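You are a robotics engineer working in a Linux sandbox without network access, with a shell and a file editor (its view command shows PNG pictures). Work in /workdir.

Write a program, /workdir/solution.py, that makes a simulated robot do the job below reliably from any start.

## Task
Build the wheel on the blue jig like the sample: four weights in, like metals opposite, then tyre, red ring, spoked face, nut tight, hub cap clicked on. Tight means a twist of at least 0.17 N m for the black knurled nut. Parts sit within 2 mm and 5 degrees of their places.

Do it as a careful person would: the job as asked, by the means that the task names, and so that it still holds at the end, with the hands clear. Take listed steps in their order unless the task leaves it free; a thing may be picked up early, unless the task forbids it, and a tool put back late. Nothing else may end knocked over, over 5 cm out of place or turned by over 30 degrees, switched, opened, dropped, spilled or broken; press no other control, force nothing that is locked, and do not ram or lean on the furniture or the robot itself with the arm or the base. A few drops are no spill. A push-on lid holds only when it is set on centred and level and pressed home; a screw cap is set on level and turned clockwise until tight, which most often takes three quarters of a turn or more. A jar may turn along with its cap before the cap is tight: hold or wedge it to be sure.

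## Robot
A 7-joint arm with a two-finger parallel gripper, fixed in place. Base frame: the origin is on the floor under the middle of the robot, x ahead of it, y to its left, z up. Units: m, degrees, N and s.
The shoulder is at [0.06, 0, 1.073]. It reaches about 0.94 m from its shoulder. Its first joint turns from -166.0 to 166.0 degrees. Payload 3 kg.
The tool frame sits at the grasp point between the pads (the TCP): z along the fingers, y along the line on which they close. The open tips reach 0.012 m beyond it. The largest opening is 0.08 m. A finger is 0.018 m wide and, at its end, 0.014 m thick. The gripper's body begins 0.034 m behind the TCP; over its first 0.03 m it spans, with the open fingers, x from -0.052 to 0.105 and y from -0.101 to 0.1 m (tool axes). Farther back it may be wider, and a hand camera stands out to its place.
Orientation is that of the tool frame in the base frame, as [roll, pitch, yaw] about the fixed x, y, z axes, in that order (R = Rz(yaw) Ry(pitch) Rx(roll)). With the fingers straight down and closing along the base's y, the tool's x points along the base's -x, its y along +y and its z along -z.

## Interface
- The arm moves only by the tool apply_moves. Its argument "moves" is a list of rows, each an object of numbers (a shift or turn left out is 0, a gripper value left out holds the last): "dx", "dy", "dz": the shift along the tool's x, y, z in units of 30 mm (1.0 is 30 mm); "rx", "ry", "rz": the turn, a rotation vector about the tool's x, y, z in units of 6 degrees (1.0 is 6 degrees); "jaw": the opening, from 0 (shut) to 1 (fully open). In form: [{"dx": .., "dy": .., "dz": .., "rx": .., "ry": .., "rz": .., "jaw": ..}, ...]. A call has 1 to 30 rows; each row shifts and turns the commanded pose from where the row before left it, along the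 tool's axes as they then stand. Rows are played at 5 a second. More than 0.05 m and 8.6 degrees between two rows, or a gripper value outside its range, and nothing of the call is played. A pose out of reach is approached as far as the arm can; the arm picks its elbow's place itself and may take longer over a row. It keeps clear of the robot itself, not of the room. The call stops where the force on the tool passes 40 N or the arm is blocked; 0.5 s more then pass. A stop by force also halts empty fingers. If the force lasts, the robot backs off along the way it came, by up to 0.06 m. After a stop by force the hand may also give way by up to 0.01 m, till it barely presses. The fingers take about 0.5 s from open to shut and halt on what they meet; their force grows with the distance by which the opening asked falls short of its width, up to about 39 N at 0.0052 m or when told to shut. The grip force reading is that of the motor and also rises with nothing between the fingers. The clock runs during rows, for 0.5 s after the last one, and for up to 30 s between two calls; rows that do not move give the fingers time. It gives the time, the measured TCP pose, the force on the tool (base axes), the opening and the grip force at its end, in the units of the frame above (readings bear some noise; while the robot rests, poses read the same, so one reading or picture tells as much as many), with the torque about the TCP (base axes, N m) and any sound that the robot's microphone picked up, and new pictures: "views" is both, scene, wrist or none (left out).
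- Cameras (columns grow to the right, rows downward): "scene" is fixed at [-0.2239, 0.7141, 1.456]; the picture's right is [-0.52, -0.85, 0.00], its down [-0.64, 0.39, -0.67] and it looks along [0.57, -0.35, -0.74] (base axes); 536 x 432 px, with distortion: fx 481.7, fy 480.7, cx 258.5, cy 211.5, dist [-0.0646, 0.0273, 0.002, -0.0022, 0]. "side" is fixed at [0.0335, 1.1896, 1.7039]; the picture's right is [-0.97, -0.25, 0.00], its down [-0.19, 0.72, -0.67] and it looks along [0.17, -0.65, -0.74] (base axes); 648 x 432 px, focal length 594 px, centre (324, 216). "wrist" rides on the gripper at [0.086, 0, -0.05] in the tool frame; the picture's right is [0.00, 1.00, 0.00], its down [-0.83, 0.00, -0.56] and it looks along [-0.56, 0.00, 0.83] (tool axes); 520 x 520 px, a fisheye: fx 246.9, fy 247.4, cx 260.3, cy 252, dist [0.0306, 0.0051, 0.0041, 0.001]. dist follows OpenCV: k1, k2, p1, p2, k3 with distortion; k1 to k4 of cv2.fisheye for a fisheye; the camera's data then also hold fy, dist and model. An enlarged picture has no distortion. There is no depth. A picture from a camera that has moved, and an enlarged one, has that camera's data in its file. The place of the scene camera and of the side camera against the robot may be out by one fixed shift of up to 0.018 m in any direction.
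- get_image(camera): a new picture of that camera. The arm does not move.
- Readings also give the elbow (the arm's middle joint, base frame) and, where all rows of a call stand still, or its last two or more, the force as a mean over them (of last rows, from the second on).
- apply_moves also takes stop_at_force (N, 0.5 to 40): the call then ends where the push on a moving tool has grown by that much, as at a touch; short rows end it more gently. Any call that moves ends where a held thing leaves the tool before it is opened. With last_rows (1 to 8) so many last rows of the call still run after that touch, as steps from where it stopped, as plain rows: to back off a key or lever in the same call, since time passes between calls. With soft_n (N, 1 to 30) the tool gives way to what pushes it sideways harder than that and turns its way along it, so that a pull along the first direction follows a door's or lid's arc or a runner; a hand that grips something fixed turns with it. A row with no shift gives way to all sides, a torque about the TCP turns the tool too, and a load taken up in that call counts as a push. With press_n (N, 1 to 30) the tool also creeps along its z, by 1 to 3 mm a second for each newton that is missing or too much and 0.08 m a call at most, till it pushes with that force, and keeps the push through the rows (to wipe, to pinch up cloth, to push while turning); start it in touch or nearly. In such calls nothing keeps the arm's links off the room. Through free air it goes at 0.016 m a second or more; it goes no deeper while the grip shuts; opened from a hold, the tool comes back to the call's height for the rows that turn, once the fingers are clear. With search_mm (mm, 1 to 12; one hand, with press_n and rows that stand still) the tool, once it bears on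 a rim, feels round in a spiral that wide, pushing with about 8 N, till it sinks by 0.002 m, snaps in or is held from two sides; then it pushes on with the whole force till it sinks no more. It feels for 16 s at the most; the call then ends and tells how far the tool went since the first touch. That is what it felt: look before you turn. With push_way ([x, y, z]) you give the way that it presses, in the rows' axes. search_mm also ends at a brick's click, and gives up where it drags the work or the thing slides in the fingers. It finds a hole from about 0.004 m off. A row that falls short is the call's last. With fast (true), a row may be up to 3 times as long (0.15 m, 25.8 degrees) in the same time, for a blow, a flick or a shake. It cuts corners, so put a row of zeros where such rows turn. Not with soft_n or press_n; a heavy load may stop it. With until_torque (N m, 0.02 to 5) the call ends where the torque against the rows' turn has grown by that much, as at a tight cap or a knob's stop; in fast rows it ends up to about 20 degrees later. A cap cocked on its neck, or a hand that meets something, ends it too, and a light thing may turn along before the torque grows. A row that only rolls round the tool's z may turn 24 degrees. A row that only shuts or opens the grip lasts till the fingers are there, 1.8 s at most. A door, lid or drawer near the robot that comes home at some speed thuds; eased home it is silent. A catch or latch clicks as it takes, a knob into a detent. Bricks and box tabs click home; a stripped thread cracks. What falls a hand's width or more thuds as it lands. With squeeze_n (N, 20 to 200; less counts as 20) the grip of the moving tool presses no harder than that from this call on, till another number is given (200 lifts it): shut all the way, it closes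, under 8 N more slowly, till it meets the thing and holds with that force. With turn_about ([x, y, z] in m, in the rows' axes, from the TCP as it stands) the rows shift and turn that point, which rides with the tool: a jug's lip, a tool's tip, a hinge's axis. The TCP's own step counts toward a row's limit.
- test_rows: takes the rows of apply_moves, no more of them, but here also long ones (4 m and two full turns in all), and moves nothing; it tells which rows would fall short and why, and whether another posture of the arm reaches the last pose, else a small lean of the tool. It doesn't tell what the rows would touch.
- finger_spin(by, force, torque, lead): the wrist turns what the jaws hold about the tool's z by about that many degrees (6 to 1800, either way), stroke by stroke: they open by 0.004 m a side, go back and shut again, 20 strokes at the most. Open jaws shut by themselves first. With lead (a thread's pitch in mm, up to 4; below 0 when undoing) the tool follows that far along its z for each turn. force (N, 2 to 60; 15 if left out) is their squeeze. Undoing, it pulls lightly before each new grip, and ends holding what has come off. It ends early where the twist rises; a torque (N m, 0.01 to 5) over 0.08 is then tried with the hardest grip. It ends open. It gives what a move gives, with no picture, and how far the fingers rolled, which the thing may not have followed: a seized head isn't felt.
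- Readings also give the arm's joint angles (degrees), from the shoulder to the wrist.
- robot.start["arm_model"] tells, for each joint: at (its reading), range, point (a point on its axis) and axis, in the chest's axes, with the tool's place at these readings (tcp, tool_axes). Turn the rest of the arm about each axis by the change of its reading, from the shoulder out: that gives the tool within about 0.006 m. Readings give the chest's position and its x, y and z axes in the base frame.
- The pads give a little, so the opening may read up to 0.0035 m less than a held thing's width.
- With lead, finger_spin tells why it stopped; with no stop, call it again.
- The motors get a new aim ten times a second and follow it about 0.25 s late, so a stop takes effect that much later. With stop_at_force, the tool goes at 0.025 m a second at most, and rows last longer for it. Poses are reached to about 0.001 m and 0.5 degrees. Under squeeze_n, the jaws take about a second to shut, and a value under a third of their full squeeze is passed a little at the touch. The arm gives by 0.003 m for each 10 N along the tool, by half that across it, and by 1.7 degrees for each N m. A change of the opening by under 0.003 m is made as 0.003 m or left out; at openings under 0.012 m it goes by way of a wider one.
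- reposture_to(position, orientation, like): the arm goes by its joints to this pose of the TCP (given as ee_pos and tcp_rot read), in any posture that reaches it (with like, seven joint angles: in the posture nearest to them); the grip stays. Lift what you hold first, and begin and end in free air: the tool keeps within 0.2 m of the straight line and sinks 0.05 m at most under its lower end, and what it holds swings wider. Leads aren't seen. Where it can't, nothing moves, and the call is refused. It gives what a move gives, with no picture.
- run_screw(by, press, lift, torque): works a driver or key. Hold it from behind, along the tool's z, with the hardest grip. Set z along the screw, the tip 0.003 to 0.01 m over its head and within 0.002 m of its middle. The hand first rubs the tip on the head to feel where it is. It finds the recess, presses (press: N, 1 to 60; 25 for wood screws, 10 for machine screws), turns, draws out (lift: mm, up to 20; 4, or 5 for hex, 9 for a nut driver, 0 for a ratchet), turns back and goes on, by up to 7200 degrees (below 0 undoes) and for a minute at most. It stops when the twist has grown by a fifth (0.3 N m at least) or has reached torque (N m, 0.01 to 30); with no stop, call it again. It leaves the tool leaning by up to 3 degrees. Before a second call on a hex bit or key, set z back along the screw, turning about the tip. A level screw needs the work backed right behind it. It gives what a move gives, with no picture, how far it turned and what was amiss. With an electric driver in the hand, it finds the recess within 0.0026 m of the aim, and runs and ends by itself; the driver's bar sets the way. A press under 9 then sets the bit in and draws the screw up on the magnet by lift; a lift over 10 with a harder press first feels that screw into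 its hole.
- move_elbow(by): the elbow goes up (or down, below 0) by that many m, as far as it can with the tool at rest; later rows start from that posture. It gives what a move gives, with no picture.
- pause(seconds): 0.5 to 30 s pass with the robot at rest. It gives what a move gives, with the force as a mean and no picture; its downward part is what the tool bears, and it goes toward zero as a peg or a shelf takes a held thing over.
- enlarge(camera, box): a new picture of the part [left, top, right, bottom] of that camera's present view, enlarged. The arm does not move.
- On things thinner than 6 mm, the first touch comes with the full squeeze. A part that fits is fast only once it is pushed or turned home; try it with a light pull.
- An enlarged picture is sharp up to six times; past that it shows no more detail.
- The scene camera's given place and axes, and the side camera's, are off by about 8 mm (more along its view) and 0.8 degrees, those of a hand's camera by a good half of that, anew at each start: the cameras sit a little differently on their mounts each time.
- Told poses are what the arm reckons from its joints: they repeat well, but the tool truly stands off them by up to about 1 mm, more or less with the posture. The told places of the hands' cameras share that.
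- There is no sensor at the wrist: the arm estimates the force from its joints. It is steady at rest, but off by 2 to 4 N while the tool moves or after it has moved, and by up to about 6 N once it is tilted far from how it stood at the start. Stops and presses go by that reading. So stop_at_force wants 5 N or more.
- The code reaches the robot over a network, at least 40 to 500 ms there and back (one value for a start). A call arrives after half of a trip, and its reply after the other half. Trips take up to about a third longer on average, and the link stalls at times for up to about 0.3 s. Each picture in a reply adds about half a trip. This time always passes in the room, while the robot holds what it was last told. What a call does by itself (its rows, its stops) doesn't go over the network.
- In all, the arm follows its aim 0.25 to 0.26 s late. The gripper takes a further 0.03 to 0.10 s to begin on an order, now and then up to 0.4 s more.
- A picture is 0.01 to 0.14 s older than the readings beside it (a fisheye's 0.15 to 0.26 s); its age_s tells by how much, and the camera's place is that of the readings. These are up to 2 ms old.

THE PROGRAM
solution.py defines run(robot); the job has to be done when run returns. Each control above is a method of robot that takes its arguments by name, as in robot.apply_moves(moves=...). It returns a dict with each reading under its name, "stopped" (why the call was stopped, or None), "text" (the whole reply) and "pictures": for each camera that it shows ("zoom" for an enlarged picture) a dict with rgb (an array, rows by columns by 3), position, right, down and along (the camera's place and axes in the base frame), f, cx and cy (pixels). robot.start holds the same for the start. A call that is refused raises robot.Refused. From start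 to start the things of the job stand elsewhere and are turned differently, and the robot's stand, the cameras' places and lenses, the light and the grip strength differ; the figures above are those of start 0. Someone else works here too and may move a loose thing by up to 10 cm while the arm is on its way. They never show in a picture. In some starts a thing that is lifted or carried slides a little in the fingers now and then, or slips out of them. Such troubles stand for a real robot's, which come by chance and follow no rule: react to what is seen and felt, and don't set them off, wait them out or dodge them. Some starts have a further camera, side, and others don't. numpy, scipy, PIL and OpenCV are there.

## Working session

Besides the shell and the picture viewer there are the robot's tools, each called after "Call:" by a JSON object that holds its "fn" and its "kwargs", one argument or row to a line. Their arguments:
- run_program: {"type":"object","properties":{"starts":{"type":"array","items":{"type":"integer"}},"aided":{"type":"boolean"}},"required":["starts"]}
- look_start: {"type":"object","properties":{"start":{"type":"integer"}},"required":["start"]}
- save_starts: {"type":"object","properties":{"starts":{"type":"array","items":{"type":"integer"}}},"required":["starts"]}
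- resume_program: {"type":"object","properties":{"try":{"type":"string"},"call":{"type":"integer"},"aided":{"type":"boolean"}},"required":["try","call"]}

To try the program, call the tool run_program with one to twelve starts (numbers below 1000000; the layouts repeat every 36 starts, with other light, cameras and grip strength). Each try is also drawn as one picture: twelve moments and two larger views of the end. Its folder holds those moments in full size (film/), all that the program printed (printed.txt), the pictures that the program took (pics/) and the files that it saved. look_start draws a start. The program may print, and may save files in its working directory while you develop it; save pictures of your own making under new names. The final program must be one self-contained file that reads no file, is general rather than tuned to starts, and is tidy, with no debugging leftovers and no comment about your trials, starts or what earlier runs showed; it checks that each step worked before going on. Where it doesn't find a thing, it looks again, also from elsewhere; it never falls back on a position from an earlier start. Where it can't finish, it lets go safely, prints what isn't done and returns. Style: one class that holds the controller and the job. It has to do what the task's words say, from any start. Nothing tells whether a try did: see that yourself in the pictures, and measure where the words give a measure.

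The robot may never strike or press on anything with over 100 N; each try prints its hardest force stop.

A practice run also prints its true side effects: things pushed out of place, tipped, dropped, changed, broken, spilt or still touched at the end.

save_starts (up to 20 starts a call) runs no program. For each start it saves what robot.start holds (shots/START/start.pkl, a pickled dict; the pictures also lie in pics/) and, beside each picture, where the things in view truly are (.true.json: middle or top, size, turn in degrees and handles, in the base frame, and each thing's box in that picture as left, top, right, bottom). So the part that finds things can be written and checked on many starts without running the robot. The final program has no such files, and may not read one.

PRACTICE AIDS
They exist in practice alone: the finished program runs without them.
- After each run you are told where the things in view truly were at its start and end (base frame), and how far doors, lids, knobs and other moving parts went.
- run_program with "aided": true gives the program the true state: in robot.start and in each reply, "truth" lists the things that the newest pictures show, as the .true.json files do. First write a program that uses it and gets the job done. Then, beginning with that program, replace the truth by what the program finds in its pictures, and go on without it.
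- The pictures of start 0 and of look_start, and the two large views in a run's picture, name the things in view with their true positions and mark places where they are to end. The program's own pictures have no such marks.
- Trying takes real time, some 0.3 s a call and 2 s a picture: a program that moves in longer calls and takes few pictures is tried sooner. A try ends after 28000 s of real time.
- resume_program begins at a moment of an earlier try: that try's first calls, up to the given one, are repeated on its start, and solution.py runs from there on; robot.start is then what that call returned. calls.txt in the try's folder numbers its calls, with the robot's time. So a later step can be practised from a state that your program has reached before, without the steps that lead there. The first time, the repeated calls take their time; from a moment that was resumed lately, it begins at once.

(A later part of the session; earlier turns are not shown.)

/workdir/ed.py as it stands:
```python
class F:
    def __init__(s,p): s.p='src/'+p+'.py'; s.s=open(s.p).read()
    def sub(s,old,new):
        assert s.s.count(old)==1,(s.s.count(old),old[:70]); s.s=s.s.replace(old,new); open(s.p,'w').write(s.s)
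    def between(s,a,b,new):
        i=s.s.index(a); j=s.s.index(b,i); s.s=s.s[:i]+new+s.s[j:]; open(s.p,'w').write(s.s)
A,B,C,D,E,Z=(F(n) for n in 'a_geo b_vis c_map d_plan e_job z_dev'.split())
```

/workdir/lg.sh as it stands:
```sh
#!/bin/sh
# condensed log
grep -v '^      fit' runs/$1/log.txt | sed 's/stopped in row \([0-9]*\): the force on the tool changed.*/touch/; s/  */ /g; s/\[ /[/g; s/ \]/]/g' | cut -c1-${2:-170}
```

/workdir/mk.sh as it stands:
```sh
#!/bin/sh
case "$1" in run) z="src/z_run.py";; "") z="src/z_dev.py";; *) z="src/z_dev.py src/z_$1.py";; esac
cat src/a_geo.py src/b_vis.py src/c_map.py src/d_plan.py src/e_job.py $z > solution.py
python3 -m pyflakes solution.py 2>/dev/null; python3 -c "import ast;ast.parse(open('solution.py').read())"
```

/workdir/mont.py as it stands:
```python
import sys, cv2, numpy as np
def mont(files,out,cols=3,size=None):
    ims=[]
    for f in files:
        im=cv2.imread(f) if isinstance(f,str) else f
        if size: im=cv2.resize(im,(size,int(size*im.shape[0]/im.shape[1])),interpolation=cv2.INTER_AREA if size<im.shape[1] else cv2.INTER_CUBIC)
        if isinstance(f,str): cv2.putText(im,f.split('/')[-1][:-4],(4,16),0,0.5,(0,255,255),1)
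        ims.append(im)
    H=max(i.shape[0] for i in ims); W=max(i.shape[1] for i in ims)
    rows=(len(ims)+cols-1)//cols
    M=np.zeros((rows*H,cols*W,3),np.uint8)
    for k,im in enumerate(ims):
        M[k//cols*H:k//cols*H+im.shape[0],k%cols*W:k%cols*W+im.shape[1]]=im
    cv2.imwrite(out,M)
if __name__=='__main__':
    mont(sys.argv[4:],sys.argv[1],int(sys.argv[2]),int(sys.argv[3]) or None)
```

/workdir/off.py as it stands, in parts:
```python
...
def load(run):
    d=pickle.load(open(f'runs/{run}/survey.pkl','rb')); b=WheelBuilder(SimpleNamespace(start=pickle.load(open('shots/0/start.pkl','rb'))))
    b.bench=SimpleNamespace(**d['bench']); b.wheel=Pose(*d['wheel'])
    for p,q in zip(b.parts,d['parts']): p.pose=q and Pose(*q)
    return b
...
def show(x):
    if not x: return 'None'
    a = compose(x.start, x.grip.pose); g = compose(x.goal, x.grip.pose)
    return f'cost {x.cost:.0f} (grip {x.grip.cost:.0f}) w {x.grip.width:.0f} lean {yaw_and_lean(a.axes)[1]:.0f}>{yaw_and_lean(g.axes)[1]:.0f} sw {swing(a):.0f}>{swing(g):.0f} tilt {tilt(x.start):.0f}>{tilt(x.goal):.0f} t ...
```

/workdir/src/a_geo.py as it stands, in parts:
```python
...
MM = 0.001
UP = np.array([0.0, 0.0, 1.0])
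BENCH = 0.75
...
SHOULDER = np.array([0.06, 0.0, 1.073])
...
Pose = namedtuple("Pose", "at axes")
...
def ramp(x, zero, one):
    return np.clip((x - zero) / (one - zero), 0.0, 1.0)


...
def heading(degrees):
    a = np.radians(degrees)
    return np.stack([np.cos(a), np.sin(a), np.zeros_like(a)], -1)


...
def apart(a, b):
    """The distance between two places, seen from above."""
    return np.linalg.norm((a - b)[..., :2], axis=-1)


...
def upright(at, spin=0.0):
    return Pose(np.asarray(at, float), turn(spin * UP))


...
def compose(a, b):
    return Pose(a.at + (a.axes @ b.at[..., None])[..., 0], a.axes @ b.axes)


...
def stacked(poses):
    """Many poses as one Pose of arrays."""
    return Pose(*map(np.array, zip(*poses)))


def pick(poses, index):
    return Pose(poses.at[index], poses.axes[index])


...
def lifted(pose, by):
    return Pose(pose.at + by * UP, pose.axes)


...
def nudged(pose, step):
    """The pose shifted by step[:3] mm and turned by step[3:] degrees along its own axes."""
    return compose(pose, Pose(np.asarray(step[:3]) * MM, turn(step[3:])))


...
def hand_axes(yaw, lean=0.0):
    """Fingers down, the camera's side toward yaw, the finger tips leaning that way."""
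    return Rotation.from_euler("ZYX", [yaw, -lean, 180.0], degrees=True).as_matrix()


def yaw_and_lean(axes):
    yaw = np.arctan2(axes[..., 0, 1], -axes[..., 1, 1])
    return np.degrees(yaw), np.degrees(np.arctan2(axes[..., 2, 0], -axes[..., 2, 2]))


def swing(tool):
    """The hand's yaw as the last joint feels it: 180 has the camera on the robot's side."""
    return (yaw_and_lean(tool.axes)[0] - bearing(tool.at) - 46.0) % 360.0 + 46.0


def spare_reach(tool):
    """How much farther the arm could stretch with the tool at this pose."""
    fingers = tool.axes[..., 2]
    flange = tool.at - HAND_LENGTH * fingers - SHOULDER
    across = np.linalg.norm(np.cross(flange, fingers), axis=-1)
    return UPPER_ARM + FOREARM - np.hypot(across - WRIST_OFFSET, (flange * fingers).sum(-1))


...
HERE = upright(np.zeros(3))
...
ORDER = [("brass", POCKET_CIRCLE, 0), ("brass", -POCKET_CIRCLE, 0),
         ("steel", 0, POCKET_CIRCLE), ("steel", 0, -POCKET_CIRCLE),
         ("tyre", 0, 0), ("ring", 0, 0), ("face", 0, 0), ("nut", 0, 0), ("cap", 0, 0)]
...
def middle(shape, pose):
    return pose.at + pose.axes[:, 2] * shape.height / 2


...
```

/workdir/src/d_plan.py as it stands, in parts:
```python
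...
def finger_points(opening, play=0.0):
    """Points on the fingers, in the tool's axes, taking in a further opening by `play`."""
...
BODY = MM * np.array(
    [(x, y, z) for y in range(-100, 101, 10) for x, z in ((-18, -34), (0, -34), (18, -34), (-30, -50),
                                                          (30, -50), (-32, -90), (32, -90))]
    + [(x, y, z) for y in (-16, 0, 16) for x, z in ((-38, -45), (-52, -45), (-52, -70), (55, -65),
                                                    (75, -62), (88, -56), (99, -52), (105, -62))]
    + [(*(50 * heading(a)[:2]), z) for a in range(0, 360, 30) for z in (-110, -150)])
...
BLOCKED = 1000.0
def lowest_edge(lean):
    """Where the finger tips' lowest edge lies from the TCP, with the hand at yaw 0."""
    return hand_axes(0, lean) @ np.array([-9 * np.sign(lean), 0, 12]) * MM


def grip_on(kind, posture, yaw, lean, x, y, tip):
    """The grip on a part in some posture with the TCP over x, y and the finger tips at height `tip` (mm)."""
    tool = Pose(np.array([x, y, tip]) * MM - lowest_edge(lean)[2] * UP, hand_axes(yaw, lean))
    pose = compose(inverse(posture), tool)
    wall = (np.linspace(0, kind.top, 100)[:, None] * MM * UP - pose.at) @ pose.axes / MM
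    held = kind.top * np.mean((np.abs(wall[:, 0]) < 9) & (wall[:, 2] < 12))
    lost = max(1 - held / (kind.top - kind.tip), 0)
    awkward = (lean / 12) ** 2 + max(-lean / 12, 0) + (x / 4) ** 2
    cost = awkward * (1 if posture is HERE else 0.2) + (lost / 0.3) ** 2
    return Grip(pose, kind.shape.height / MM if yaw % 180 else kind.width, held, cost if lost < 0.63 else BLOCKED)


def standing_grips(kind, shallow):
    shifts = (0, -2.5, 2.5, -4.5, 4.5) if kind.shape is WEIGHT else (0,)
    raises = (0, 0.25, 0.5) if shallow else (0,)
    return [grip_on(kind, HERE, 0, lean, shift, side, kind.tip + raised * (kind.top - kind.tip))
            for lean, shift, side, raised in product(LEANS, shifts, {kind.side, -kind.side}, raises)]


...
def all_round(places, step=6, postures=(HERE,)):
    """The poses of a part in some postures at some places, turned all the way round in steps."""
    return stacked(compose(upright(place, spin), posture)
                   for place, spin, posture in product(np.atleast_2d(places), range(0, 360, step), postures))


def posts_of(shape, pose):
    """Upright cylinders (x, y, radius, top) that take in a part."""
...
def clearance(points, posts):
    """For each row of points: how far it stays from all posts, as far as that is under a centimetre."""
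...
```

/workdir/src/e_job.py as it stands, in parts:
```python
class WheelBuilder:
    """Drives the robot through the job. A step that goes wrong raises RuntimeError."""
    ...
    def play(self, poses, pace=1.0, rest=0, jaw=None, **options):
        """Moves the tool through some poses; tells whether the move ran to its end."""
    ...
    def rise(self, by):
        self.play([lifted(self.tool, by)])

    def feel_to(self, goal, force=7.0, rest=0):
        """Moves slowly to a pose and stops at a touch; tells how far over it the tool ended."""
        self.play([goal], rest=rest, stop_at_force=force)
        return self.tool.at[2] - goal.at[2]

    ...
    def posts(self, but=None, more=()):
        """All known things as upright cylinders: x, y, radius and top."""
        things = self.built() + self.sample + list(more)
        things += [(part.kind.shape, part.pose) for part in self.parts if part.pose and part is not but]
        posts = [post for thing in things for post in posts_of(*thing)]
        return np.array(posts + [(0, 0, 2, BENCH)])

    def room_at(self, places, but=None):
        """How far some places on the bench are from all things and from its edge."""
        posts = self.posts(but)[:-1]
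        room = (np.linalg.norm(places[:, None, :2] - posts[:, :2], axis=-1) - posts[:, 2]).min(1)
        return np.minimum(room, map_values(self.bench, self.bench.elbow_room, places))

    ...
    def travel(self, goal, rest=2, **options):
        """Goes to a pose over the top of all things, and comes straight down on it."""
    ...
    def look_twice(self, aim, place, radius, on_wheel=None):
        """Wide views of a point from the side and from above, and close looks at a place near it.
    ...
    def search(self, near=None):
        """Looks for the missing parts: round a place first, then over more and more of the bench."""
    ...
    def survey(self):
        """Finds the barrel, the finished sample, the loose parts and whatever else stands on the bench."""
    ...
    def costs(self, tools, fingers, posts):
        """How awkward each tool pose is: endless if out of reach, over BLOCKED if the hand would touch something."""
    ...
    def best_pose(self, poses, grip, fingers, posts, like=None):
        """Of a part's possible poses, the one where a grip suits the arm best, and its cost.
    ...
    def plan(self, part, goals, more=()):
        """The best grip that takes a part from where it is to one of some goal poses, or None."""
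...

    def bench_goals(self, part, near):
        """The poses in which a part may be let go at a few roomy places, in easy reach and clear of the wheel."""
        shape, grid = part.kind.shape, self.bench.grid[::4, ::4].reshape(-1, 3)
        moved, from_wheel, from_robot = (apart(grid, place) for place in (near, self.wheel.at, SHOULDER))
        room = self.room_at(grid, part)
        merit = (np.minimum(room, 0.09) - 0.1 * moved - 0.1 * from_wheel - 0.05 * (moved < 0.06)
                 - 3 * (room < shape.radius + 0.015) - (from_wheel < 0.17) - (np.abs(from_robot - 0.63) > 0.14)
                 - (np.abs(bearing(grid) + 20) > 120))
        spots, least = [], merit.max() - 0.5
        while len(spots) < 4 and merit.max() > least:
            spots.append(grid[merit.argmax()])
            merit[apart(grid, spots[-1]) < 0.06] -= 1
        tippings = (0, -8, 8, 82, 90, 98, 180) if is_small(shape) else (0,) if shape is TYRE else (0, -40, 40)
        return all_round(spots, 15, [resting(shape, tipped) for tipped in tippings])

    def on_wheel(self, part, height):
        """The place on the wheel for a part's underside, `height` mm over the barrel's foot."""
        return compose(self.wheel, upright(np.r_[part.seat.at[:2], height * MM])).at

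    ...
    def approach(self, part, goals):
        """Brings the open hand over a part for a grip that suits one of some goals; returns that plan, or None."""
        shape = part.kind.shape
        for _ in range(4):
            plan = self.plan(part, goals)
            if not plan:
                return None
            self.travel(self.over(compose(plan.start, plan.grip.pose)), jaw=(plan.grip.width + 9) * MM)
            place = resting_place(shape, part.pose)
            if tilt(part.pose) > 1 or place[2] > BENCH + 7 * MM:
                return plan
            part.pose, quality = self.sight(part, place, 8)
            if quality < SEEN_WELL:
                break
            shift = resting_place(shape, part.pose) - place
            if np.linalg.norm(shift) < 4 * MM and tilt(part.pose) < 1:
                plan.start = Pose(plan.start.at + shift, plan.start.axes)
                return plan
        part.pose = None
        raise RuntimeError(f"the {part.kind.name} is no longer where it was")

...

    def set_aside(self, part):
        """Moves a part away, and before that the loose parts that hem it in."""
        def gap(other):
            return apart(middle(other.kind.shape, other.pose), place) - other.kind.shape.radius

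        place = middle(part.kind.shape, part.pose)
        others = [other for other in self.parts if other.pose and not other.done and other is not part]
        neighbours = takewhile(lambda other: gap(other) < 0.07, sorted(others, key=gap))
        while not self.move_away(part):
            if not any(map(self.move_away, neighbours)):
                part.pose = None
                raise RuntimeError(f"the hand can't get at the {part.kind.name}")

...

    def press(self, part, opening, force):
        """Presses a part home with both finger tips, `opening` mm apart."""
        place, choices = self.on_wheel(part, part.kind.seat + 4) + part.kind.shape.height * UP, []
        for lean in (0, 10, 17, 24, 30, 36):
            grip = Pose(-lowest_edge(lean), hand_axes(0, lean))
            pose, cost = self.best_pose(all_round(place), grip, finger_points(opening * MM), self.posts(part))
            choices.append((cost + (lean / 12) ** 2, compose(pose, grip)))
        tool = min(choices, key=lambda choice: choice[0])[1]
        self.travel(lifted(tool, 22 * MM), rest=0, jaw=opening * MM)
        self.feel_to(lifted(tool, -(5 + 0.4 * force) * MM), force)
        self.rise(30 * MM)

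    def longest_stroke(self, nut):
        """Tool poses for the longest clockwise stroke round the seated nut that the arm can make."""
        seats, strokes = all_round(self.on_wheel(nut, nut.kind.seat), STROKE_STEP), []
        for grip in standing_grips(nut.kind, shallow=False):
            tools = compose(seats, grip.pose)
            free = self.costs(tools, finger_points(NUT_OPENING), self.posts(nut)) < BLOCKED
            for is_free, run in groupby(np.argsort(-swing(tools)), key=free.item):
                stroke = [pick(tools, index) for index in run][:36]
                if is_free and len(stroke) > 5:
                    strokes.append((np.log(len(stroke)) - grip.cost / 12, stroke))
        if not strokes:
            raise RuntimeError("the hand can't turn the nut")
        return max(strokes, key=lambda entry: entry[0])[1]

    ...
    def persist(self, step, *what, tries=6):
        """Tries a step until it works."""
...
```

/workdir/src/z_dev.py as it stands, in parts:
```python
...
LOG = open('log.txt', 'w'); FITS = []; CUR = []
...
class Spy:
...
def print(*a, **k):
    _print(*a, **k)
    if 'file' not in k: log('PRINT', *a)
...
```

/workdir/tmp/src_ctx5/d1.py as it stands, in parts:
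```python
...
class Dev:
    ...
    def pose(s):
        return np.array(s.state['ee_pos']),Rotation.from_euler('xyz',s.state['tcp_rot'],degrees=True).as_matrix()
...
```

View /workdir/m.png

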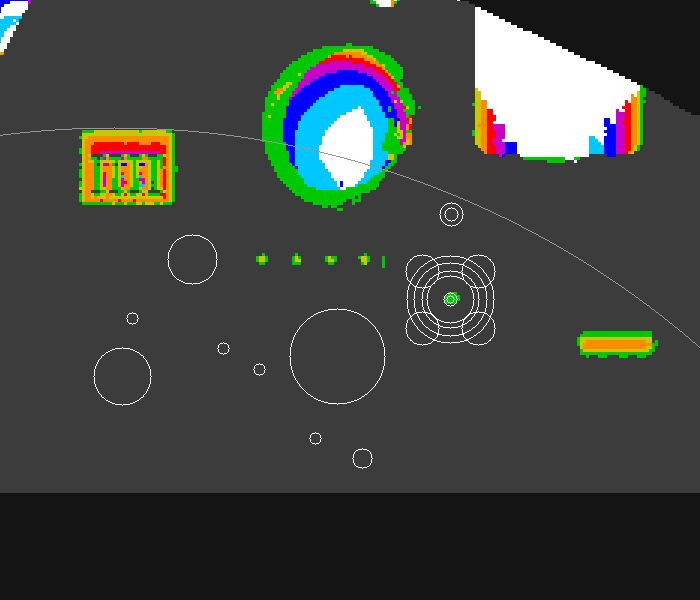

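```bash
cd /workdir && cat > t58.py <<'EOF'
exec(open('off.py').read())
import re
b=load('068_start211')
p=b.parts[7]
for at in (p.pose.at, np.r_[0.4062,0.8229,BENCH]):
    p.pose=upright(at); print('r',apart(at,SHOULDER))
    postures=[HERE]+[nudged(HERE,(0,0,2.5,r,0,0)) for r in (-7,7)]
    starts=compose(p.pose,all_round(np.zeros(3),6,postures)); posts=b.posts(p)
    for g in standing_grips(p.kind,True):
        lean=round(yaw_and_lean(g.pose.axes)[1])
        if abs(lean)<24: continue
        tools=compose(starts,g.pose); f=finger_points(g.width*MM,9*MM)
        c=b.costs(tools,f,posts); i=c.argmin(); t=pick(tools,i)
        body=(t.at+BODY@t.axes.T)[None]; tips=(t.at+f@t.axes.T)[None]
        print(lean,f'held {g.held:.1f} gc {g.cost:.0f} c {c[i]:.0f} sw {swing(t):.0f} roll {np.degrees(t.axes[2,1]):.0f} spare {spare_reach(t)/MM:.1f} body {clearance(body,posts[:-1])[0]/MM:.1f} bench {(body[0,:,2].min()-BENCH)/MM:.1f} tips {clearance(tips,posts[:-1])[0]/MM:.1f}')
rows=[]
for d in sorted(glob.glob('runs/0[3-6]*_start*/survey.pkl')):
    s=pickle.load(open(d,'rb')); w=s['wheel'][0]
    for k,q in zip(ORDER,s['parts']):
        if q: rows.append((round(float(apart(q[0],SHOULDER)),3),k[0],round(float(apart(q[0],w)),3),round(float(apart(w,SHOULDER)),3),int(re.search(r'start(\d+)',d).group(1))))
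seen=set()
print(len({r[-1] for r in rows}))
for r in sorted(rows,reverse=True):
    if r[0]>0.835 and (r[1],r[-1]) not in seen: seen.add((r[1],r[-1])); print(r)
EOF
python3 t58.py
```

```text
r 0.8717327385408183
24 held 6.3 gc 4 c inf sw 293 roll 0 spare -46.5 body -0.9 bench 36.8 tips 9.2
24 held 4.4 gc 6 c inf sw 293 roll 0 spare -46.2 body -0.9 bench 38.7 tips 9.4
24 held 2.4 gc 1000 c inf sw 293 roll 0 spare -45.9 body -0.9 bench 40.7 tips 9.5
28 held 6.6 gc 6 c 1682 sw 353 roll 7 spare 0.9 body 6.6 bench 28.6 tips 10.0
28 held 4.6 gc 7 c 1523 sw 353 roll 7 spare 1.3 body 6.8 bench 30.6 tips 10.0
28 held 2.7 gc 1000 c 17 sw 347 roll 0 spare 2.5 body 3.5 bench 36.2 tips 10.0
32 held 7.0 gc 7 c 35 sw 347 roll 7 spare 4.5 body 3.9 bench 26.5 tips 10.0
32 held 5.1 gc 8 c 30 sw 347 roll 7 spare 4.9 body 5.8 bench 28.4 tips 10.0
32 held 3.1 gc 11 c 21 sw 341 roll 0 spare 6.8 body 2.7 bench 31.7 tips 10.0
36 held 7.6 gc 9 c 1239 sw 347 roll 7 spare 10.1 body 2.2 bench 23.4 tips 10.0
36 held 5.7 gc 10 c 31 sw 347 roll 7 spare 10.5 body 4.1 bench 25.4 tips 10.0
36 held 3.7 gc 12 c 29 sw 347 roll 7 spare 11.0 body 5.4 bench 27.3 tips 10.0
40 held 6.8 gc 11 c 4728 sw 341 roll 7 spare 11.2 body -1.3 bench 18.6 tips 10.0
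40 held 4.9 gc 13 c 3092 sw 347 roll 7 spare 15.0 body 0.3 bench 20.6 tips 10.0
40 held 2.9 gc 15 c 1156 sw 347 roll 7 spare 15.4 body 2.3 bench 22.5 tips 10.0
-24 held 6.3 gc 6 c inf sw 293 roll 0 spare -108.0 body -1.9 bench 24.1 tips 9.3
-24 held 4.4 gc 8 c inf sw 293 roll 0 spare -107.7 body -1.9 bench 26.0 tips 9.4
-24 held 2.4 gc 1000 c inf sw 293 roll 0 spare -107.5 body -1.8 bench 28.0 tips 9.6
-30 held 6.7 gc 9 c 35 sw 173 roll -7 spare 4.3 body 4.3 bench 13.1 tips 10.0
-30 held 4.8 gc 10 c 24 sw 161 roll 0 spare 3.4 body 2.4 bench 14.6 tips 10.0
-30 held 2.9 gc 13 c 17 sw 161 roll 0 spare 3.8 body 4.4 bench 16.5 tips 10.0
-35 held 7.4 gc 11 c 36 sw 167 roll -7 spare 8.8 body 3.1 bench 3.5 tips 10.0
-35 held 5.5 gc 12 c 31 sw 167 roll -7 spare 9.2 body 4.4 bench 5.5 tips 10.0
-35 held 3.6 gc 15 c 31 sw 167 roll -7 spare 9.7 body 4.4 bench 7.4 tips 10.0
-40 held 6.8 gc 15 c 9452 sw 173 roll 7 spare 19.1 body -5.3 bench -6.0 tips 8.7
-40 held 4.9 gc 16 c 7524 sw 173 roll -7 spare 17.2 body -1.8 bench -4.1 tips 10.0
-40 held 2.9 gc 19 c 5589 sw 173 roll -7 spare 17.7 body -1.6 bench -2.2 tips 10.0
r 0.8927591220480472
24 held 6.3 gc 4 c inf sw 293 roll 0 spare -67.1 body -3.6 bench 36.8 tips 10.0
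24 held 4.4 gc 6 c inf sw 293 roll 0 spare -66.8 body -2.4 bench 38.7 tips 10.0
24 held 2.4 gc 1000 c inf sw 293 roll 0 spare -66.5 body -1.6 bench 40.7 tips 10.0
28 held 6.6 gc 6 c inf sw 293 roll 0 spare -64.5 body -2.1 bench 32.3 tips 10.0
28 held 4.6 gc 7 c inf sw 293 roll 0 spare -64.2 body -2.1 bench 34.3 tips 10.0
28 held 2.7 gc 1000 c inf sw 293 roll 0 spare -63.8 body -2.1 bench 36.2 tips 10.0
32 held 7.0 gc 7 c inf sw 293 roll 0 spare -62.4 body -0.7 bench 27.8 tips 10.0
32 held 5.1 gc 8 c inf sw 293 roll 0 spare -62.0 body -0.7 bench 29.7 tips 10.0
32 held 3.1 gc 11 c inf sw 293 roll 0 spare -61.7 body -0.7 bench 31.7 tips 10.0
36 held 7.6 gc 9 c inf sw 293 roll 0 spare -60.7 body -0.7 bench 23.0 tips 10.0
36 held 5.7 gc 10 c inf sw 293 roll 0 spare -60.3 body -0.7 bench 25.0 tips 10.0
36 held 3.7 gc 12 c inf sw 293 roll 0 spare -60.0 body -0.7 bench 26.9 tips 10.0
40 held 6.8 gc 11 c inf sw 293 roll 0 spare -59.5 body -2.4 bench 18.2 tips 10.0
40 held 4.9 gc 13 c inf sw 293 roll 0 spare -59.1 body -2.4 bench 20.2 tips 10.0
40 held 2.9 gc 15 c 1924 sw 347 roll -7 spare 0.2 body 3.4 bench 22.5 tips 10.0
-24 held 6.3 gc 6 c inf sw 293 roll 0 spare -128.9 body 1.2 bench 24.1 tips 10.0
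-24 held 4.4 gc 8 c inf sw 293 roll 0 spare -128.6 body 1.2 bench 26.0 tips 10.0
-24 held 2.4 gc 1000 c inf sw 293 roll 0 spare -128.4 body 1.2 bench 28.0 tips 10.0
-30 held 6.7 gc 9 c inf sw 293 roll 0 spare -139.6 body 3.6 bench 12.6 tips 10.0
-30 held 4.8 gc 10 c inf sw 293 roll 0 spare -139.4 body 3.6 bench 14.6 tips 10.0
-30 held 2.9 gc 13 c inf sw 293 roll 0 spare -139.1 body 5.4 bench 16.5 tips 10.0
-35 held 7.4 gc 11 c inf sw 293 roll 0 spare -148.8 body 6.1 bench 3.0 tips 10.0
-35 held 5.5 gc 12 c inf sw 293 roll 0 spare -148.6 body 6.1 bench 5.0 tips 10.0
-35 held 3.6 gc 15 c inf sw 293 roll 0 spare -148.3 body 6.1 bench 6.9 tips 10.0
-40 held 6.8 gc 15 c inf sw 293 roll 0 spare -158.2 body 8.4 bench -6.6 tips 10.0
-40 held 4.9 gc 16 c inf sw 293 roll 0 spare -157.9 body 8.4 bench -4.7 tips 10.0
-40 held 2.9 gc 19 c 5598 sw 167 roll 7 spare 0.2 body -2.2 bench -2.2 tips 10.0
98
(0.882, 'nut', 0.108, 0.788, 213)
(0.882, 'nut', 0.108, 0.788, 141)
(0.882, 'nut', 0.108, 0.787, 177)
(0.875, 'brass', 0.153, 0.861, 206)
(0.873, 'brass', 0.153, 0.86, 170)
(0.872, 'nut', 0.085, 0.794, 175)
(0.872, 'nut', 0.085, 0.794, 139)
(0.872, 'nut', 0.085, 0.793, 211)
(0.871, 'nut', 0.085, 0.793, 1075)
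(0.861, 'cap', 0.113, 0.75, 132)
(0.861, 'cap', 0.113, 0.749, 204)
(0.86, 'cap', 0.112, 0.749, 168)
(0.858, 'steel', 0.095, 0.869, 207)
(0.856, 'steel', 0.095, 0.868, 171)
```

```bash
cd /workdir && sed -n '76,84p' runs/068_start211/calls.txt | cut -c1-260; for r in $(ls -d runs/*start139 runs/*start175 runs/*start1075 runs/*start213 runs/*start177 runs/*start141 runs/*start204 runs/*start168); do echo $r; grep -h "plan nut\|plan cap\|PRINT" $r/log.txt | sed 's/  */ /g' | cut -c1-110 | head -7; done 2>&1 | tail -75
```

```text
76 130.8 s apply_moves
77 135.6 s apply_moves
78 136.0 s enlarge
79 139.5 s apply_moves
80 141.0 s apply_moves
81 142.3 s apply_moves
82 143.5 s apply_moves
83 145.4 s apply_moves
84 149.6 s reposture_to
runs/030_start139
 plan nut -> None
 plan nut -> cost 29 w 24 held 2.9 lean -30>-30 roll 0 sw 162>279 tilt 0>0
 plan nut -> cost 1 w 24 held 5.8 lean 0>0 roll 0 sw 300>301 tilt 0>0
 plan cap -> cost 2 w 20 held 4.5 lean 0>0 roll 0 sw 301>301 tilt 0>0
PRINT The wheel is built.
runs/030_start141
 plan nut -> None
 plan nut -> cost 24 w 24 held 5.7 lean 36>36 roll -7 sw 356>295 tilt 7>0
 plan nut -> cost 1 w 24 held 5.8 lean 0>0 roll 0 sw 298>299 tilt 0>0
 plan cap -> cost 2 w 20 held 4.5 lean 0>0 roll 0 sw 300>299 tilt 0>0
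PRINT The wheel is built.
runs/049_start1075
 plan nut -> cost 30 w 24 held 2.9 lean -30>-30 roll 0 sw 161>265 tilt 0>0
 plan nut -> None
 plan nut -> cost 30 w 24 held 2.9 lean -30>-30 roll 0 sw 161>280 tilt 0>0
PRINT Trying again: the brass weight is no longer where it was
PRINT Trying again: the brass weight is no longer where it was
PRINT Trying again: the brass weight is no longer where it was
PRINT Trying again: the brass weight is no longer where it was
runs/052_start1075
 plan nut -> cost 30 w 24 held 2.9 lean -30>-30 roll 0 sw 160>265 tilt 0>0
 plan nut -> None
 plan nut -> cost 30 w 24 held 2.9 lean -30>-30 roll 0 sw 160>279 tilt 0>0
PRINT Trying again: the tyre doesn't sit in its place
 plan nut -> cost 1 w 24 held 5.8 lean 0>0 roll 0 sw 300>301 tilt 0>0
 plan cap -> cost 2 w 20 held 4.5 lean 0>0 roll 0 sw 303>301 tilt 0>0
PRINT The wheel is built.
runs/056_start168
 plan cap -> cost 17 w 20 held 3.1 lean 24>24 roll 0 sw 348>300 tilt 0>0
 plan cap -> None
 plan cap -> cost 17 w 20 held 3.1 lean 24>24 roll 0 sw 348>299 tilt 0>0
 plan nut -> cost 1 w 24 held 5.8 lean 0>0 roll 0 sw 301>300 tilt 0>0
 plan cap -> cost 2 w 20 held 4.5 lean 0>0 roll 0 sw 302>300 tilt 0>0
PRINT The wheel is built.
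runs/057_start175
 plan nut -> cost 31 w 24 held 2.9 lean -30>-30 roll 0 sw 163>262 tilt 0>0
 plan nut -> None
 plan nut -> cost 31 w 24 held 2.9 lean -30>-30 roll 0 sw 163>279 tilt 0>0
 plan nut -> cost 1 w 24 held 5.8 lean 0>0 roll 0 sw 300>301 tilt 0>0
 plan cap -> cost 2 w 20 held 4.5 lean 0>0 roll 0 sw 298>301 tilt 0>0
PRINT The wheel is built.
runs/057_start177
 plan nut -> cost 25 w 24 held 5.7 lean 36>36 roll -7 sw 352>299 tilt 7>0
 plan nut -> None
 plan nut -> cost 25 w 24 held 5.7 lean 36>36 roll -7 sw 352>295 tilt 7>0
 plan nut -> cost 1 w 24 held 5.8 lean 0>0 roll 0 sw 303>299 tilt 0>0
 plan cap -> cost 2 w 20 held 4.5 lean 0>0 roll 0 sw 297>299 tilt 0>0
PRINT The wheel is built.
runs/067_start204
 plan cap -> cost 17 w 20 held 3.1 lean 24>24 roll 0 sw 350>300 tilt 0>0
 plan cap -> None
 plan cap -> cost 17 w 20 held 3.1 lean 24>24 roll 0 sw 350>299 tilt 0>0
 plan nut -> cost 1 w 24 held 5.8 lean 0>0 roll 0 sw 302>300 tilt 0>0
 plan cap -> cost 2 w 20 held 4.5 lean 0>0 roll 0 sw 302>300 tilt 0>0
PRINT The wheel is built.
runs/068_start213
 plan nut -> cost 24 w 24 held 5.7 lean 36>36 roll -7 sw 355>299 tilt 7>0
 plan nut -> None
 plan nut -> cost 24 w 24 held 5.7 lean 36>36 roll -7 sw 355>304 tilt 7>0
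 plan nut -> cost 1 w 24 held 5.8 lean 0>0 roll 0 sw 298>299 tilt 0>0
 plan cap -> cost 2 w 20 held 4.5 lean 0>0 roll 0 sw 302>299 tilt 0>0
PRINT The wheel is built.
```

```bash
cd /workdir && cat src/z_res.py; python3 - <<'EOF'
from ed import *
D.sub('''(lost / 0.3) ** 2
''','''(lost / 0.3) ** 2 + 15 * ramp(lost, 0.45, 0.63)
''')
E.between('''    def press(self, part, opening, force):''','''    def longest_stroke''','''    def press(self, part, opening, force):
        """Presses a part home with both finger tips, `opening` mm apart."""
        tool = self.poise(part, self.on_wheel(part, part.kind.seat + 4) + part.kind.shape.height * UP, opening)
        self.feel_to(lifted(tool, -(5 + 0.4 * force) * MM), force)
        self.rise(30 * MM)

''')
E.sub('''    def set_aside(self, part):''','''    def poise(self, part, place, opening):
        """Brings the finger tips, `opening` mm apart, over a place on a part; returns the tool's pose for touching it."""
        choices = []
        for lean in (0, 10, 17, 24, 30, 36, 44):
            grip = Pose(-lowest_edge(lean), hand_axes(0, lean))
            pose, cost = self.best_pose(all_round(place), grip, finger_points(opening * MM), self.posts(part))
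            choices.append((cost + (lean / 12) ** 2, compose(pose, grip)))
        cost, tool = min(choices, key=lambda choice: choice[0])
        if cost > 4 * BLOCKED:
            raise RuntimeError(f"the finger tips can't get at the {part.kind.name}")
        self.travel(lifted(tool, 22 * MM), rest=0, jaw=opening * MM)
        return tool

    def drag(self, part):
        """Draws a part a little way toward open ground, with the finger tips pressed on its top."""
        shape, pose, part.pose = part.kind.shape, part.pose, None
        place = np.r_[middle(shape, pose)[:2], max(top for *_, top in posts_of(shape, pose))]
        tool, shifts = self.poise(part, place, 0), 25 * MM * heading(np.arange(0, 360, 15))
        ends = stacked(Pose(tool.at + shift, tool.axes) for shift in shifts)
        merit = (np.minimum(self.room_at(place + shifts), 0.05) - np.maximum(apart(place + shifts, SHOULDER), 0.8)
                 - self.costs(ends, finger_points(0), self.posts()) / BLOCKED)
        self.feel_to(lifted(tool, -6 * MM), 5)
        end = Pose(self.tool.at + shifts[merit.argmax()], self.tool.axes)
        self.play([self.tool] * 6 + [end], 0.05, press_n=10, push_way=(-UP @ self.tool.axes).tolist())
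        self.rise(30 * MM)

    def set_aside(self, part):''')
E.sub('''                part.pose = None
                raise RuntimeError(f"the hand can't get at the {part.kind.name}")''','''                self.drag(part)
                raise RuntimeError(f"no grip took the {part.kind.name} where it was")''')
EOF
```

```text
def run(robot):
    R = '/workdir/runs/064_start192/'
    spy = Spy(robot); spy.start = dict(robot.start, pictures=robot.get_image(camera='wrist')['pictures'])
    b = WheelBuilder(spy); CUR.append(b)
    d = pickle.load(open(R + 'survey.pkl', 'rb')); b.bench = SimpleNamespace(**d['bench']); b.wheel = Pose(*d['wheel'])
    b.mount = np.array([float(x) for x in open(R + 'log.txt').read().split('mount [')[1].split(']')[0].split()])
    for p, q in zip(b.parts, d['parts']): p.pose = q and Pose(*q); p.seen_at = p.pose.at
    for p in b.parts[:6]: p.done = True; p.pose = compose(b.wheel, p.seat); b.stack.append((p.kind.shape, p.seat))
    b.sample = [(p.kind.shape, compose(upright(np.r_[0.56, 0.62, BENCH]), p.seat)) for p in b.parts]
    b.last_seen = [View(*v) for v in pickle.load(open(R + 'ch078.pkl', 'rb'))[0]]; b.aim = b.wheel.at + 55 * MM * UP
    face = b.parts[6]; face.pose, face.seen_at, face.handled = None, b.wheel.at, True
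    b.search = lambda near=None: (None if not hasattr(b, 'once') and not setattr(b, 'once', 1) else WheelBuilder.search(b, near))
    try: b.persist(b.fit_part, face, tries=3)
    except Exception: traceback.print_exc(file=LOG); print(traceback.format_exc()[-400:])
```

```bash
cd /workdir && cat > src/z_res.py <<'EOF'

def restore(robot, R):
    spy = Spy(robot); spy.start = dict(robot.start, pictures=robot.get_image(camera='wrist')['pictures'])
    b = WheelBuilder(spy); CUR.append(b)
    d = pickle.load(open(R + 'survey.pkl', 'rb')); b.bench = SimpleNamespace(**d['bench']); b.wheel = Pose(*d['wheel'])
    b.mount = np.array([float(x) for x in open(R + 'log.txt').read().split('mount [')[1].split(']')[0].split()])
    for p, q in zip(b.parts, d['parts']): p.pose = q and Pose(*q); p.seen_at = p.pose.at
    b.aim = b.wheel.at + 55 * MM * UP
    return b
def run(robot):
    global VERBOSE
    b = restore(robot, '/workdir/runs/068_start211/')
    b.sample = [(p.kind.shape, compose(upright(np.r_[0.56, 0.77, BENCH]), p.seat)) for p in b.parts]
    nut = b.parts[7]; nut.pose = upright([0.4062, 0.8229, BENCH]); nut.seen_at = nut.pose.at; nut.handled = True
    dr = WheelBuilder.drag
    def drag(self, part):
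        global VERBOSE
        VERBOSE = True
        try: dr(self, part)
        finally: VERBOSE = False; part.seen_at = part.seen_at + [0.02, 0, 0]
    WheelBuilder.drag = drag
    b.last_seen, _ = b.look_twice(b.aim, b.aim, 0.03)
    try: b.persist(b.make_room, nut, tries=4)
    except Exception: traceback.print_exc(file=LOG); print(traceback.format_exc()[-400:])
EOF
sh mk.sh res
```

```text
(no output)
```

Call:
{"fn": "resume_program", "kwargs": {
  "try": "068_start211",
  "call": 100,
  "aided": true
}}

```text
start 211: the program ran to its end; ended at 284 s after 58 calls; force stops 0; side effects: none; picture: runs/069_start211/film.png
truly, at the start (base frame, m): brass wheel weight middle [0.077, 0.701, 0.763], turned 14.0 degrees; brass wheel weight middle [0.26, 0.581, 0.763], turned 165.0 degrees; steel wheel weight middle [0.204, 0.651, 0.763], turned -7.0 degrees; steel wheel weight middle [0.168, 0.671, 0.763], turned -42.0 degrees; knobbly crawler tyre middle [0.282, 0.663, 0.768], turned -8.0 degrees; red bead ring middle [0.067, 0.643, 0.754], turned 91.0 degrees; spoked wheel face middle [0.137, 0.76, 0.754], turned -11.0 degrees; black knurled nut middle [0.396, 0.805, 0.757], turned 133.0 degrees; yellow hub cap middle [0.307, 0.561, 0.755], turned -118.0 degrees
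truly, at the end (base frame, m): brass wheel weight middle [0.077, 0.701, 0.763], turned 14.0 degrees; brass wheel weight middle [0.26, 0.581, 0.763], turned 165.0 degrees; steel wheel weight middle [0.204, 0.651, 0.763], turned -7.0 degrees; steel wheel weight middle [0.168, 0.671, 0.763], turned -42.0 degrees; knobbly crawler tyre middle [0.282, 0.663, 0.768], turned -8.0 degrees; red bead ring middle [0.067, 0.643, 0.754], turned 91.0 degrees; spoked wheel face middle [0.137, 0.76, 0.754], turned -11.0 degrees; black knurled nut middle [0.39, 0.836, 0.757], turned 179.0 degrees; yellow hub cap middle [0.307, 0.561, 0.755], turned -118.0 degrees; grey rim barrel middle [0.395, 0.72, 0.799], turned 0.0 degrees; wooden weight block middle [0.257, 0.758, 0.756], turned 0.0 degrees; steel parts dish middle [0.28, 0.885, 0.771], turned 0.0 degrees; finished sample wheel middle [0.56, 0.77, 0.788], turned 0.0 degrees; parts scale tare button middle [0.555, 0.884, 0.769], slid to -0.0 (shut 0.0, open 0.002); sample sign middle [0.56, 0.675, 0.763], turned 0.0 degrees; parts scale middle [0.5, 0.97, 0.759], turned 0.0 degrees
truly, parts that move: parts scale tare button slides from 0 (shut) to 2 (open) mm: -0 at the start, -0 to -0 on the way, -0 at the end
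Trying again: no grip took the nut where it was
Trying again: the finger tips can't get at the nut
Trying again: the finger tips can't get at the nut
n drag
    try: dr(self, part)
         ~~^^^^^^^^^^^^
  File "solution.py", line 1365, in drag
    tool, shifts = self.poise(part, place, 0), 25 * MM * heading(np.arange(0, 360, 15))
                   ~~~~~~~~~~^^^^^^^^^^^^^^^^
  File "solution.py", line 1357, in poise
    raise RuntimeError(f"the finger tips can't get at the {part.kind.name}")
RuntimeError: the finger tips can't get at the nut
```

```bash
cd /workdir && sh lg.sh 069_start211 260 | head -24
```

```text
 plan nut -> None
 plan nut -> None
185s c6 > move_away nut
 plan nut -> None
 move_away -> False
 c7 {} at [405.9 820. 840.5] F [1.1, -0.7, -0.5] T [-0.15, -0.11, 0.15] w 0.08 0.0 [-179.7, -43.6, 59.8] 
 c8 {} at [405. 822.3 801.2] F [1.7, 0.1, 0.4] T [-0.16, 0.09, 0.17] w 0.0 24.4 [179.9, -44.3, 60.2] 
 c9 {} at [405.3 822.1 778.4] F [1.3, -1.3, 0.6] T [0.02, -0.04, 0.14] w 0.0 24.3 touch
 c10 {'press_n': 10} at [389.4 832.5 778.] F [7.1, -1.5, 10.1] T [0.01, 0.11, 0.12] w 0.0 24.0 [-179.8, -44.7, 59.9] 
 c11 {} at [386.3 832.1 799.4] F [1.5, 0.1, -0.5] T [-0.05, 0.07, 0.06] w 0.0 24.3 [180.0, -44.1, 60.0] 
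PRINT Trying again: no grip took the nut where it was
204s c15 > search 
 sight nut 14 -> [391.3 834.6 750.] t0 0.5192
 sight nut 14 -> [391.2 834.4 750.] t0 0.5059
FOUND nut [-4.8 115.9 -70.5] t0.0 f5 TRUE [-5.9 117.1 -8.9] t0 err [1.1 -1.3 -0.2]
 plan nut -> None
 plan nut -> None
222s c27 > move_away nut
 plan nut -> None
 move_away -> False
PRINT Trying again: the finger tips can't get at the nut
233s c30 > search 
 sight nut 14 -> [391.5 834.8 752.3] t0 0.5245
 sight nut 14 -> [391.4 834.4 750.] t0 0.4958
```

```bash
cd /workdir && python3 - <<'EOF'
from ed import *
E.between('''    def poise(self, part, place, opening):''','''    def set_aside(self, part):''','''    def drag(self, part):
        """Draws a part a little way toward open ground, with the finger tips pressed on its top."""
        shape, pose, part.pose = part.kind.shape, part.pose, None
        place = np.r_[middle(shape, pose)[:2], max(top for *_, top in posts_of(shape, pose))]
        ends = place + 25 * MM * heading(np.arange(0, 360, 20))
        merit = np.minimum(self.room_at(ends), shape.radius + 0.02) - np.maximum(apart(ends, SHOULDER), 0.8)
        for end in ends[np.argsort(-merit)[:7]]:
            cost, tool = self.fingertip_pose(part, place, 0, end - place)
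            if cost < 2 * BLOCKED:
                self.travel(lifted(tool, 22 * MM), rest=0, jaw=0)
                self.feel_to(lifted(tool, -6 * MM), 5)
                way = [self.tool] * 6 + [Pose(self.tool.at + end - place, self.tool.axes)]
                self.play(way, 0.05, press_n=10, push_way=(-UP @ self.tool.axes).tolist())
                return self.rise(30 * MM)

''')
E.sub('''    def bench_goals(self, part, near):''','''    def fingertip_pose(self, part, place, opening, shift=np.zeros(3)):
        """The cost and pose of the best way to set the finger tips, `opening` mm apart, on a part and shift them."""
        posts, choices = self.posts(part), []
        posts = np.r_[posts - np.r_[shift, 0], posts][np.arange(2 * len(posts)) != len(posts) - 1]
        for lean in (0, 10, 17, 24, 30, 36, 40, 44):
            grip = Pose(-lowest_edge(lean), hand_axes(0, lean))
            pose, cost = self.best_pose(all_round(place), grip, finger_points(opening * MM), posts)
            choices.append((cost + (lean / 12) ** 2, compose(pose, grip)))
        return min(choices, key=lambda choice: choice[0])

    def bench_goals(self, part, near):''')
E.sub('''        posts = np.r_[posts - np.r_[shift, 0], posts][np.arange(2 * len(posts)) != len(posts) - 1]
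''','''        posts = np.r_[posts[:-1] - np.r_[shift, 0], posts]
''')
E.sub('''        tool = self.poise(part, self.on_wheel(part, part.kind.seat + 4) + part.kind.shape.height * UP, opening)
''','''        place = self.on_wheel(part, part.kind.seat + 4) + part.kind.shape.height * UP
        _, tool = self.fingertip_pose(part, place, opening)
        self.travel(lifted(tool, 22 * MM), rest=0, jaw=opening * MM)
''')
EOF
cat > t59.py <<'EOF'
exec(open('off.py').read())
b=load('068_start211')
p=b.parts[7]; p.pose=None
for at in ([0.4062,0.8229],[0.3913,0.8346]):
    place=np.r_[at,BENCH+0.0135]
    ends = place + 25 * MM * heading(np.arange(0, 360, 20))
    merit = np.minimum(b.room_at(ends), 0.012 + 0.02) - np.maximum(apart(ends, SHOULDER), 0.8)
    for e in ends[np.argsort(-merit)[:7]]:
        p.pose=None
        c,t=b.fingertip_pose(p,place,0,e-place)
        p.pose=upright(np.r_[e[:2],BENCH])
        print((e-place)/MM,round(apart(e,SHOULDER),3),round(c),yaw_and_lean(t.axes)[1].round(),swing(t).round(),show(b.plan(p,b.bench_goals(p,e))))
    p.pose=None
EOF
python3 t59.py
```

```text
[-12.5 -21.7   0. ] 0.868 1547 40.0 353.0 cost 28 (grip 7) w 24 lean 28>28 sw 341>297 tilt 0>0 to [204.4 705.8]
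[ -4.3 -24.6   0. ] 0.868 1973 40.0 347.0 cost 27 (grip 7) w 24 lean 28>28 sw 341>297 tilt 0>0 to [204.4 705.8]
[-19.2 -16.1   0. ] 0.871 1383 40.0 359.0 cost 27 (grip 7) w 24 lean 28>28 sw 358>297 tilt 0>0 to [204.4 705.8]
[  4.3 -24.6   0. ] 0.872 4820 44.0 341.0 cost 46 (grip 24) w 24 lean 32>32 sw 336>297 tilt 0>0 to [204.4 705.8]
[-23.5  -8.6   0. ] 0.876 1547 40.0 353.0 cost 17 (grip 8) w 24 lean 32>32 sw 376>297 tilt 0>0 to [204.4 705.8]
[ 12.5 -21.7   0. ] 0.878 4820 44.0 341.0 None
[-25.   0.   0.] 0.883 1381 40.0 359.0 cost 26 (grip 10) w 24 lean 36>36 sw 357>297 tilt 7>0 to [204.4 705.8]Traceback (most recent call last):
  File "/workdir/t59.py", line 12, in <module>
    print((e-place)/MM,round(apart(e,SHOULDER),3),round(c),yaw_and_lean(t.axes)[1].round(),swing(t).round(),show(b.plan(p,b.bench_goals(p,e))))
                                                  ~~~~~^^^
OverflowError: cannot convert float infinity to integer
```

```bash
cd /workdir && sh mk.sh res
```

```text
(no output)
```

Call:
{"fn": "resume_program", "kwargs": {
  "try": "068_start211",
  "call": 100,
  "aided": true
}}

```text
start 211: the program ran to its end; ended at 306 s after 75 calls; force stops 0; side effects: none; picture: runs/070_start211/film.png
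truly, at the start (base frame, m): brass wheel weight middle [0.077, 0.701, 0.763], turned 14.0 degrees; brass wheel weight middle [0.26, 0.581, 0.763], turned 165.0 degrees; steel wheel weight middle [0.204, 0.651, 0.763], turned -7.0 degrees; steel wheel weight middle [0.168, 0.671, 0.763], turned -42.0 degrees; knobbly crawler tyre middle [0.282, 0.663, 0.768], turned -8.0 degrees; red bead ring middle [0.067, 0.643, 0.754], turned 91.0 degrees; spoked wheel face middle [0.137, 0.76, 0.754], turned -11.0 degrees; black knurled nut middle [0.396, 0.805, 0.757], turned 133.0 degrees; yellow hub cap middle [0.307, 0.561, 0.755], turned -118.0 degrees
truly, at the end (base frame, m): brass wheel weight middle [0.077, 0.701, 0.763], turned 14.0 degrees; brass wheel weight middle [0.26, 0.581, 0.763], turned 165.0 degrees; steel wheel weight middle [0.204, 0.651, 0.763], turned -7.0 degrees; steel wheel weight middle [0.168, 0.671, 0.763], turned -42.0 degrees; knobbly crawler tyre middle [0.282, 0.663, 0.768], turned -8.0 degrees; red bead ring middle [0.067, 0.643, 0.754], turned 91.0 degrees; spoked wheel face middle [0.137, 0.76, 0.754], turned -11.0 degrees; black knurled nut middle [0.406, 0.826, 0.757], turned -180.0 degrees; yellow hub cap middle [0.307, 0.561, 0.755], turned -118.0 degrees; grey rim barrel middle [0.395, 0.72, 0.799], turned 0.0 degrees; wooden weight block middle [0.257, 0.758, 0.756], turned 0.0 degrees; steel parts dish middle [0.28, 0.885, 0.771], turned 0.0 degrees; finished sample wheel middle [0.56, 0.77, 0.788], turned 0.0 degrees; parts scale tare button middle [0.555, 0.884, 0.769], slid to -0.0 (shut 0.0, open 0.002); sample sign middle [0.56, 0.675, 0.763], turned 0.0 degrees; parts scale middle [0.5, 0.97, 0.759], turned 0.0 degrees
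truly, parts that move: parts scale tare button slides from 0 (shut) to 2 (open) mm: -0 at the start, -0 to -0 on the way, -0 at the end
Trying again: no grip took the nut where it was
Trying again: no grip took the nut where it was
Trying again: no grip took the nut where it was
ke_room, nut, tries=4)
         ~~~~~~~~~^^^^^^^^^^^^^^^^^^^^^^^^^^^
  File "solution.py", line 1597, in persist
    return step(*what)
  File "solution.py", line 1394, in make_room
    self.set_aside(part)
    ~~~~~~~~~~~~~~^^^^^^
  File "solution.py", line 1384, in set_aside
    raise RuntimeError(f"no grip took the {part.kind.name} where it was")
RuntimeError: no grip took the nut where it was
```

```bash
cd /workdir && sh lg.sh 070_start211 200 | head -34
```

```text
 plan nut -> None
 plan nut -> None
185s c6 > move_away nut
 plan nut -> None
 move_away -> False
 c7 {} at [406.9 821.6 849.1] F [0.8, -1.0, -0.1] T [-0.09, -0.13, -0.03] w 0.08 0.0 [179.9, -39.7, 60.1] 
 c8 {} at [405.3 822.6 801.] F [1.9, -0.5, 0.6] T [-0.12, 0.08, 0.16] w 0.0 24.4 [179.9, -40.6, 60.2] 
 c9 {} at [406.9 822.4 778.5] F [1.9, -0.3, -0.1] T [-0.07, 0.04, 0.1] w 0.0 24.0 touch
 c10 {'press_n': 10} at [406.4 822.7 778.1] F [2.0, -2.2, 6.8] T [0.01, -0.09, 0.11] w 0.0 24.0 [179.9, -40.3, 59.7] 
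 c11 {} at [405.7 822.1 801.] F [1.2, 1.1, 0.1] T [-0.25, -0.01, 0.01] w 0.0 24.3 [-179.5, -39.8, 59.3] 
PRINT Trying again: no grip took the nut where it was
200s c15 > search 
 sight nut 14 -> [406.6 823.5 752.4] t0 0.5301
 sight nut 14 -> [406.6 823.2 750.] t0 0.4602
FOUND nut [10.9 104.7 -70.5] t0.0 f5 TRUE [10.1 105.1 -8.9] t0 err [0.7 -0.4 -0.2]
 plan nut -> None
 plan nut -> None
222s c28 > move_away nut
 plan nut -> None
 move_away -> False
 c29 {} at [386.4 778.1 836.3] F [1.7, -0.5, -1.5] T [0.03, 0.13, 0.0] w 0.08 0.0 [-179.8, -29.8, 67.0] 
 c30 {} at [406.2 822.4 836.3] F [1.8, -0.5, -0.1] T [-0.03, -0.04, 0.08] w 0.08 0.1 [-179.5, -39.8, 59.8] 
 c31 {} at [406.6 822.9 800.8] F [1.5, -0.1, -1.0] T [-0.09, 0.01, 0.05] w 0.0 27.5 [179.8, -40.3, 60.3] 
 c32 {} at [406.3 822.4 778.4] F [1.0, -0.2, -0.1] T [-0.09, -0.05, 0.09] w 0.0 27.3 touch
 c33 {'press_n': 10} at [407.3 822.7 778.4] F [2.8, -1.4, 4.8] T [-0.14, -0.01, 0.18] w 0.0 27.0 [179.9, -40.2, 59.7] 
 c34 {} at [405.8 822.7 802.8] F [2.0, -0.4, -0.2] T [0.0, 0.11, 0.19] w 0.0 27.2 [179.8, -40.0, 59.8] 
PRINT Trying again: no grip took the nut where it was
244s c38 > search 
 sight nut 14 -> [406.4 824.6 750.] t0 0.5041
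 sight nut 14 -> [406.5 824.1 750.] t0 0.4748
FOUND nut [10.7 105.6 -70.5] t0.0 f11 TRUE [10.1 107.1 -8.9] t0 err [0.6 -1.5 -0.2]
 plan nut -> None
 plan nut -> None
264s c51 > move_away nut
```

```bash
cd /workdir && python3 - <<'EOF'
from ed import *
E.sub('''                way = [self.tool] * 6 + [Pose(self.tool.at + end - place, self.tool.axes)]
                self.play(way, 0.05, press_n=10, push_way=(-UP @ self.tool.axes).tolist())
''','''                pressing = lifted(self.tool, -2.5 * MM)
                self.play([pressing, pressing, Pose(pressing.at + end - place, pressing.axes)], 0.05)
''')
EOF
sh mk.sh res
```

```text
(no output)
```

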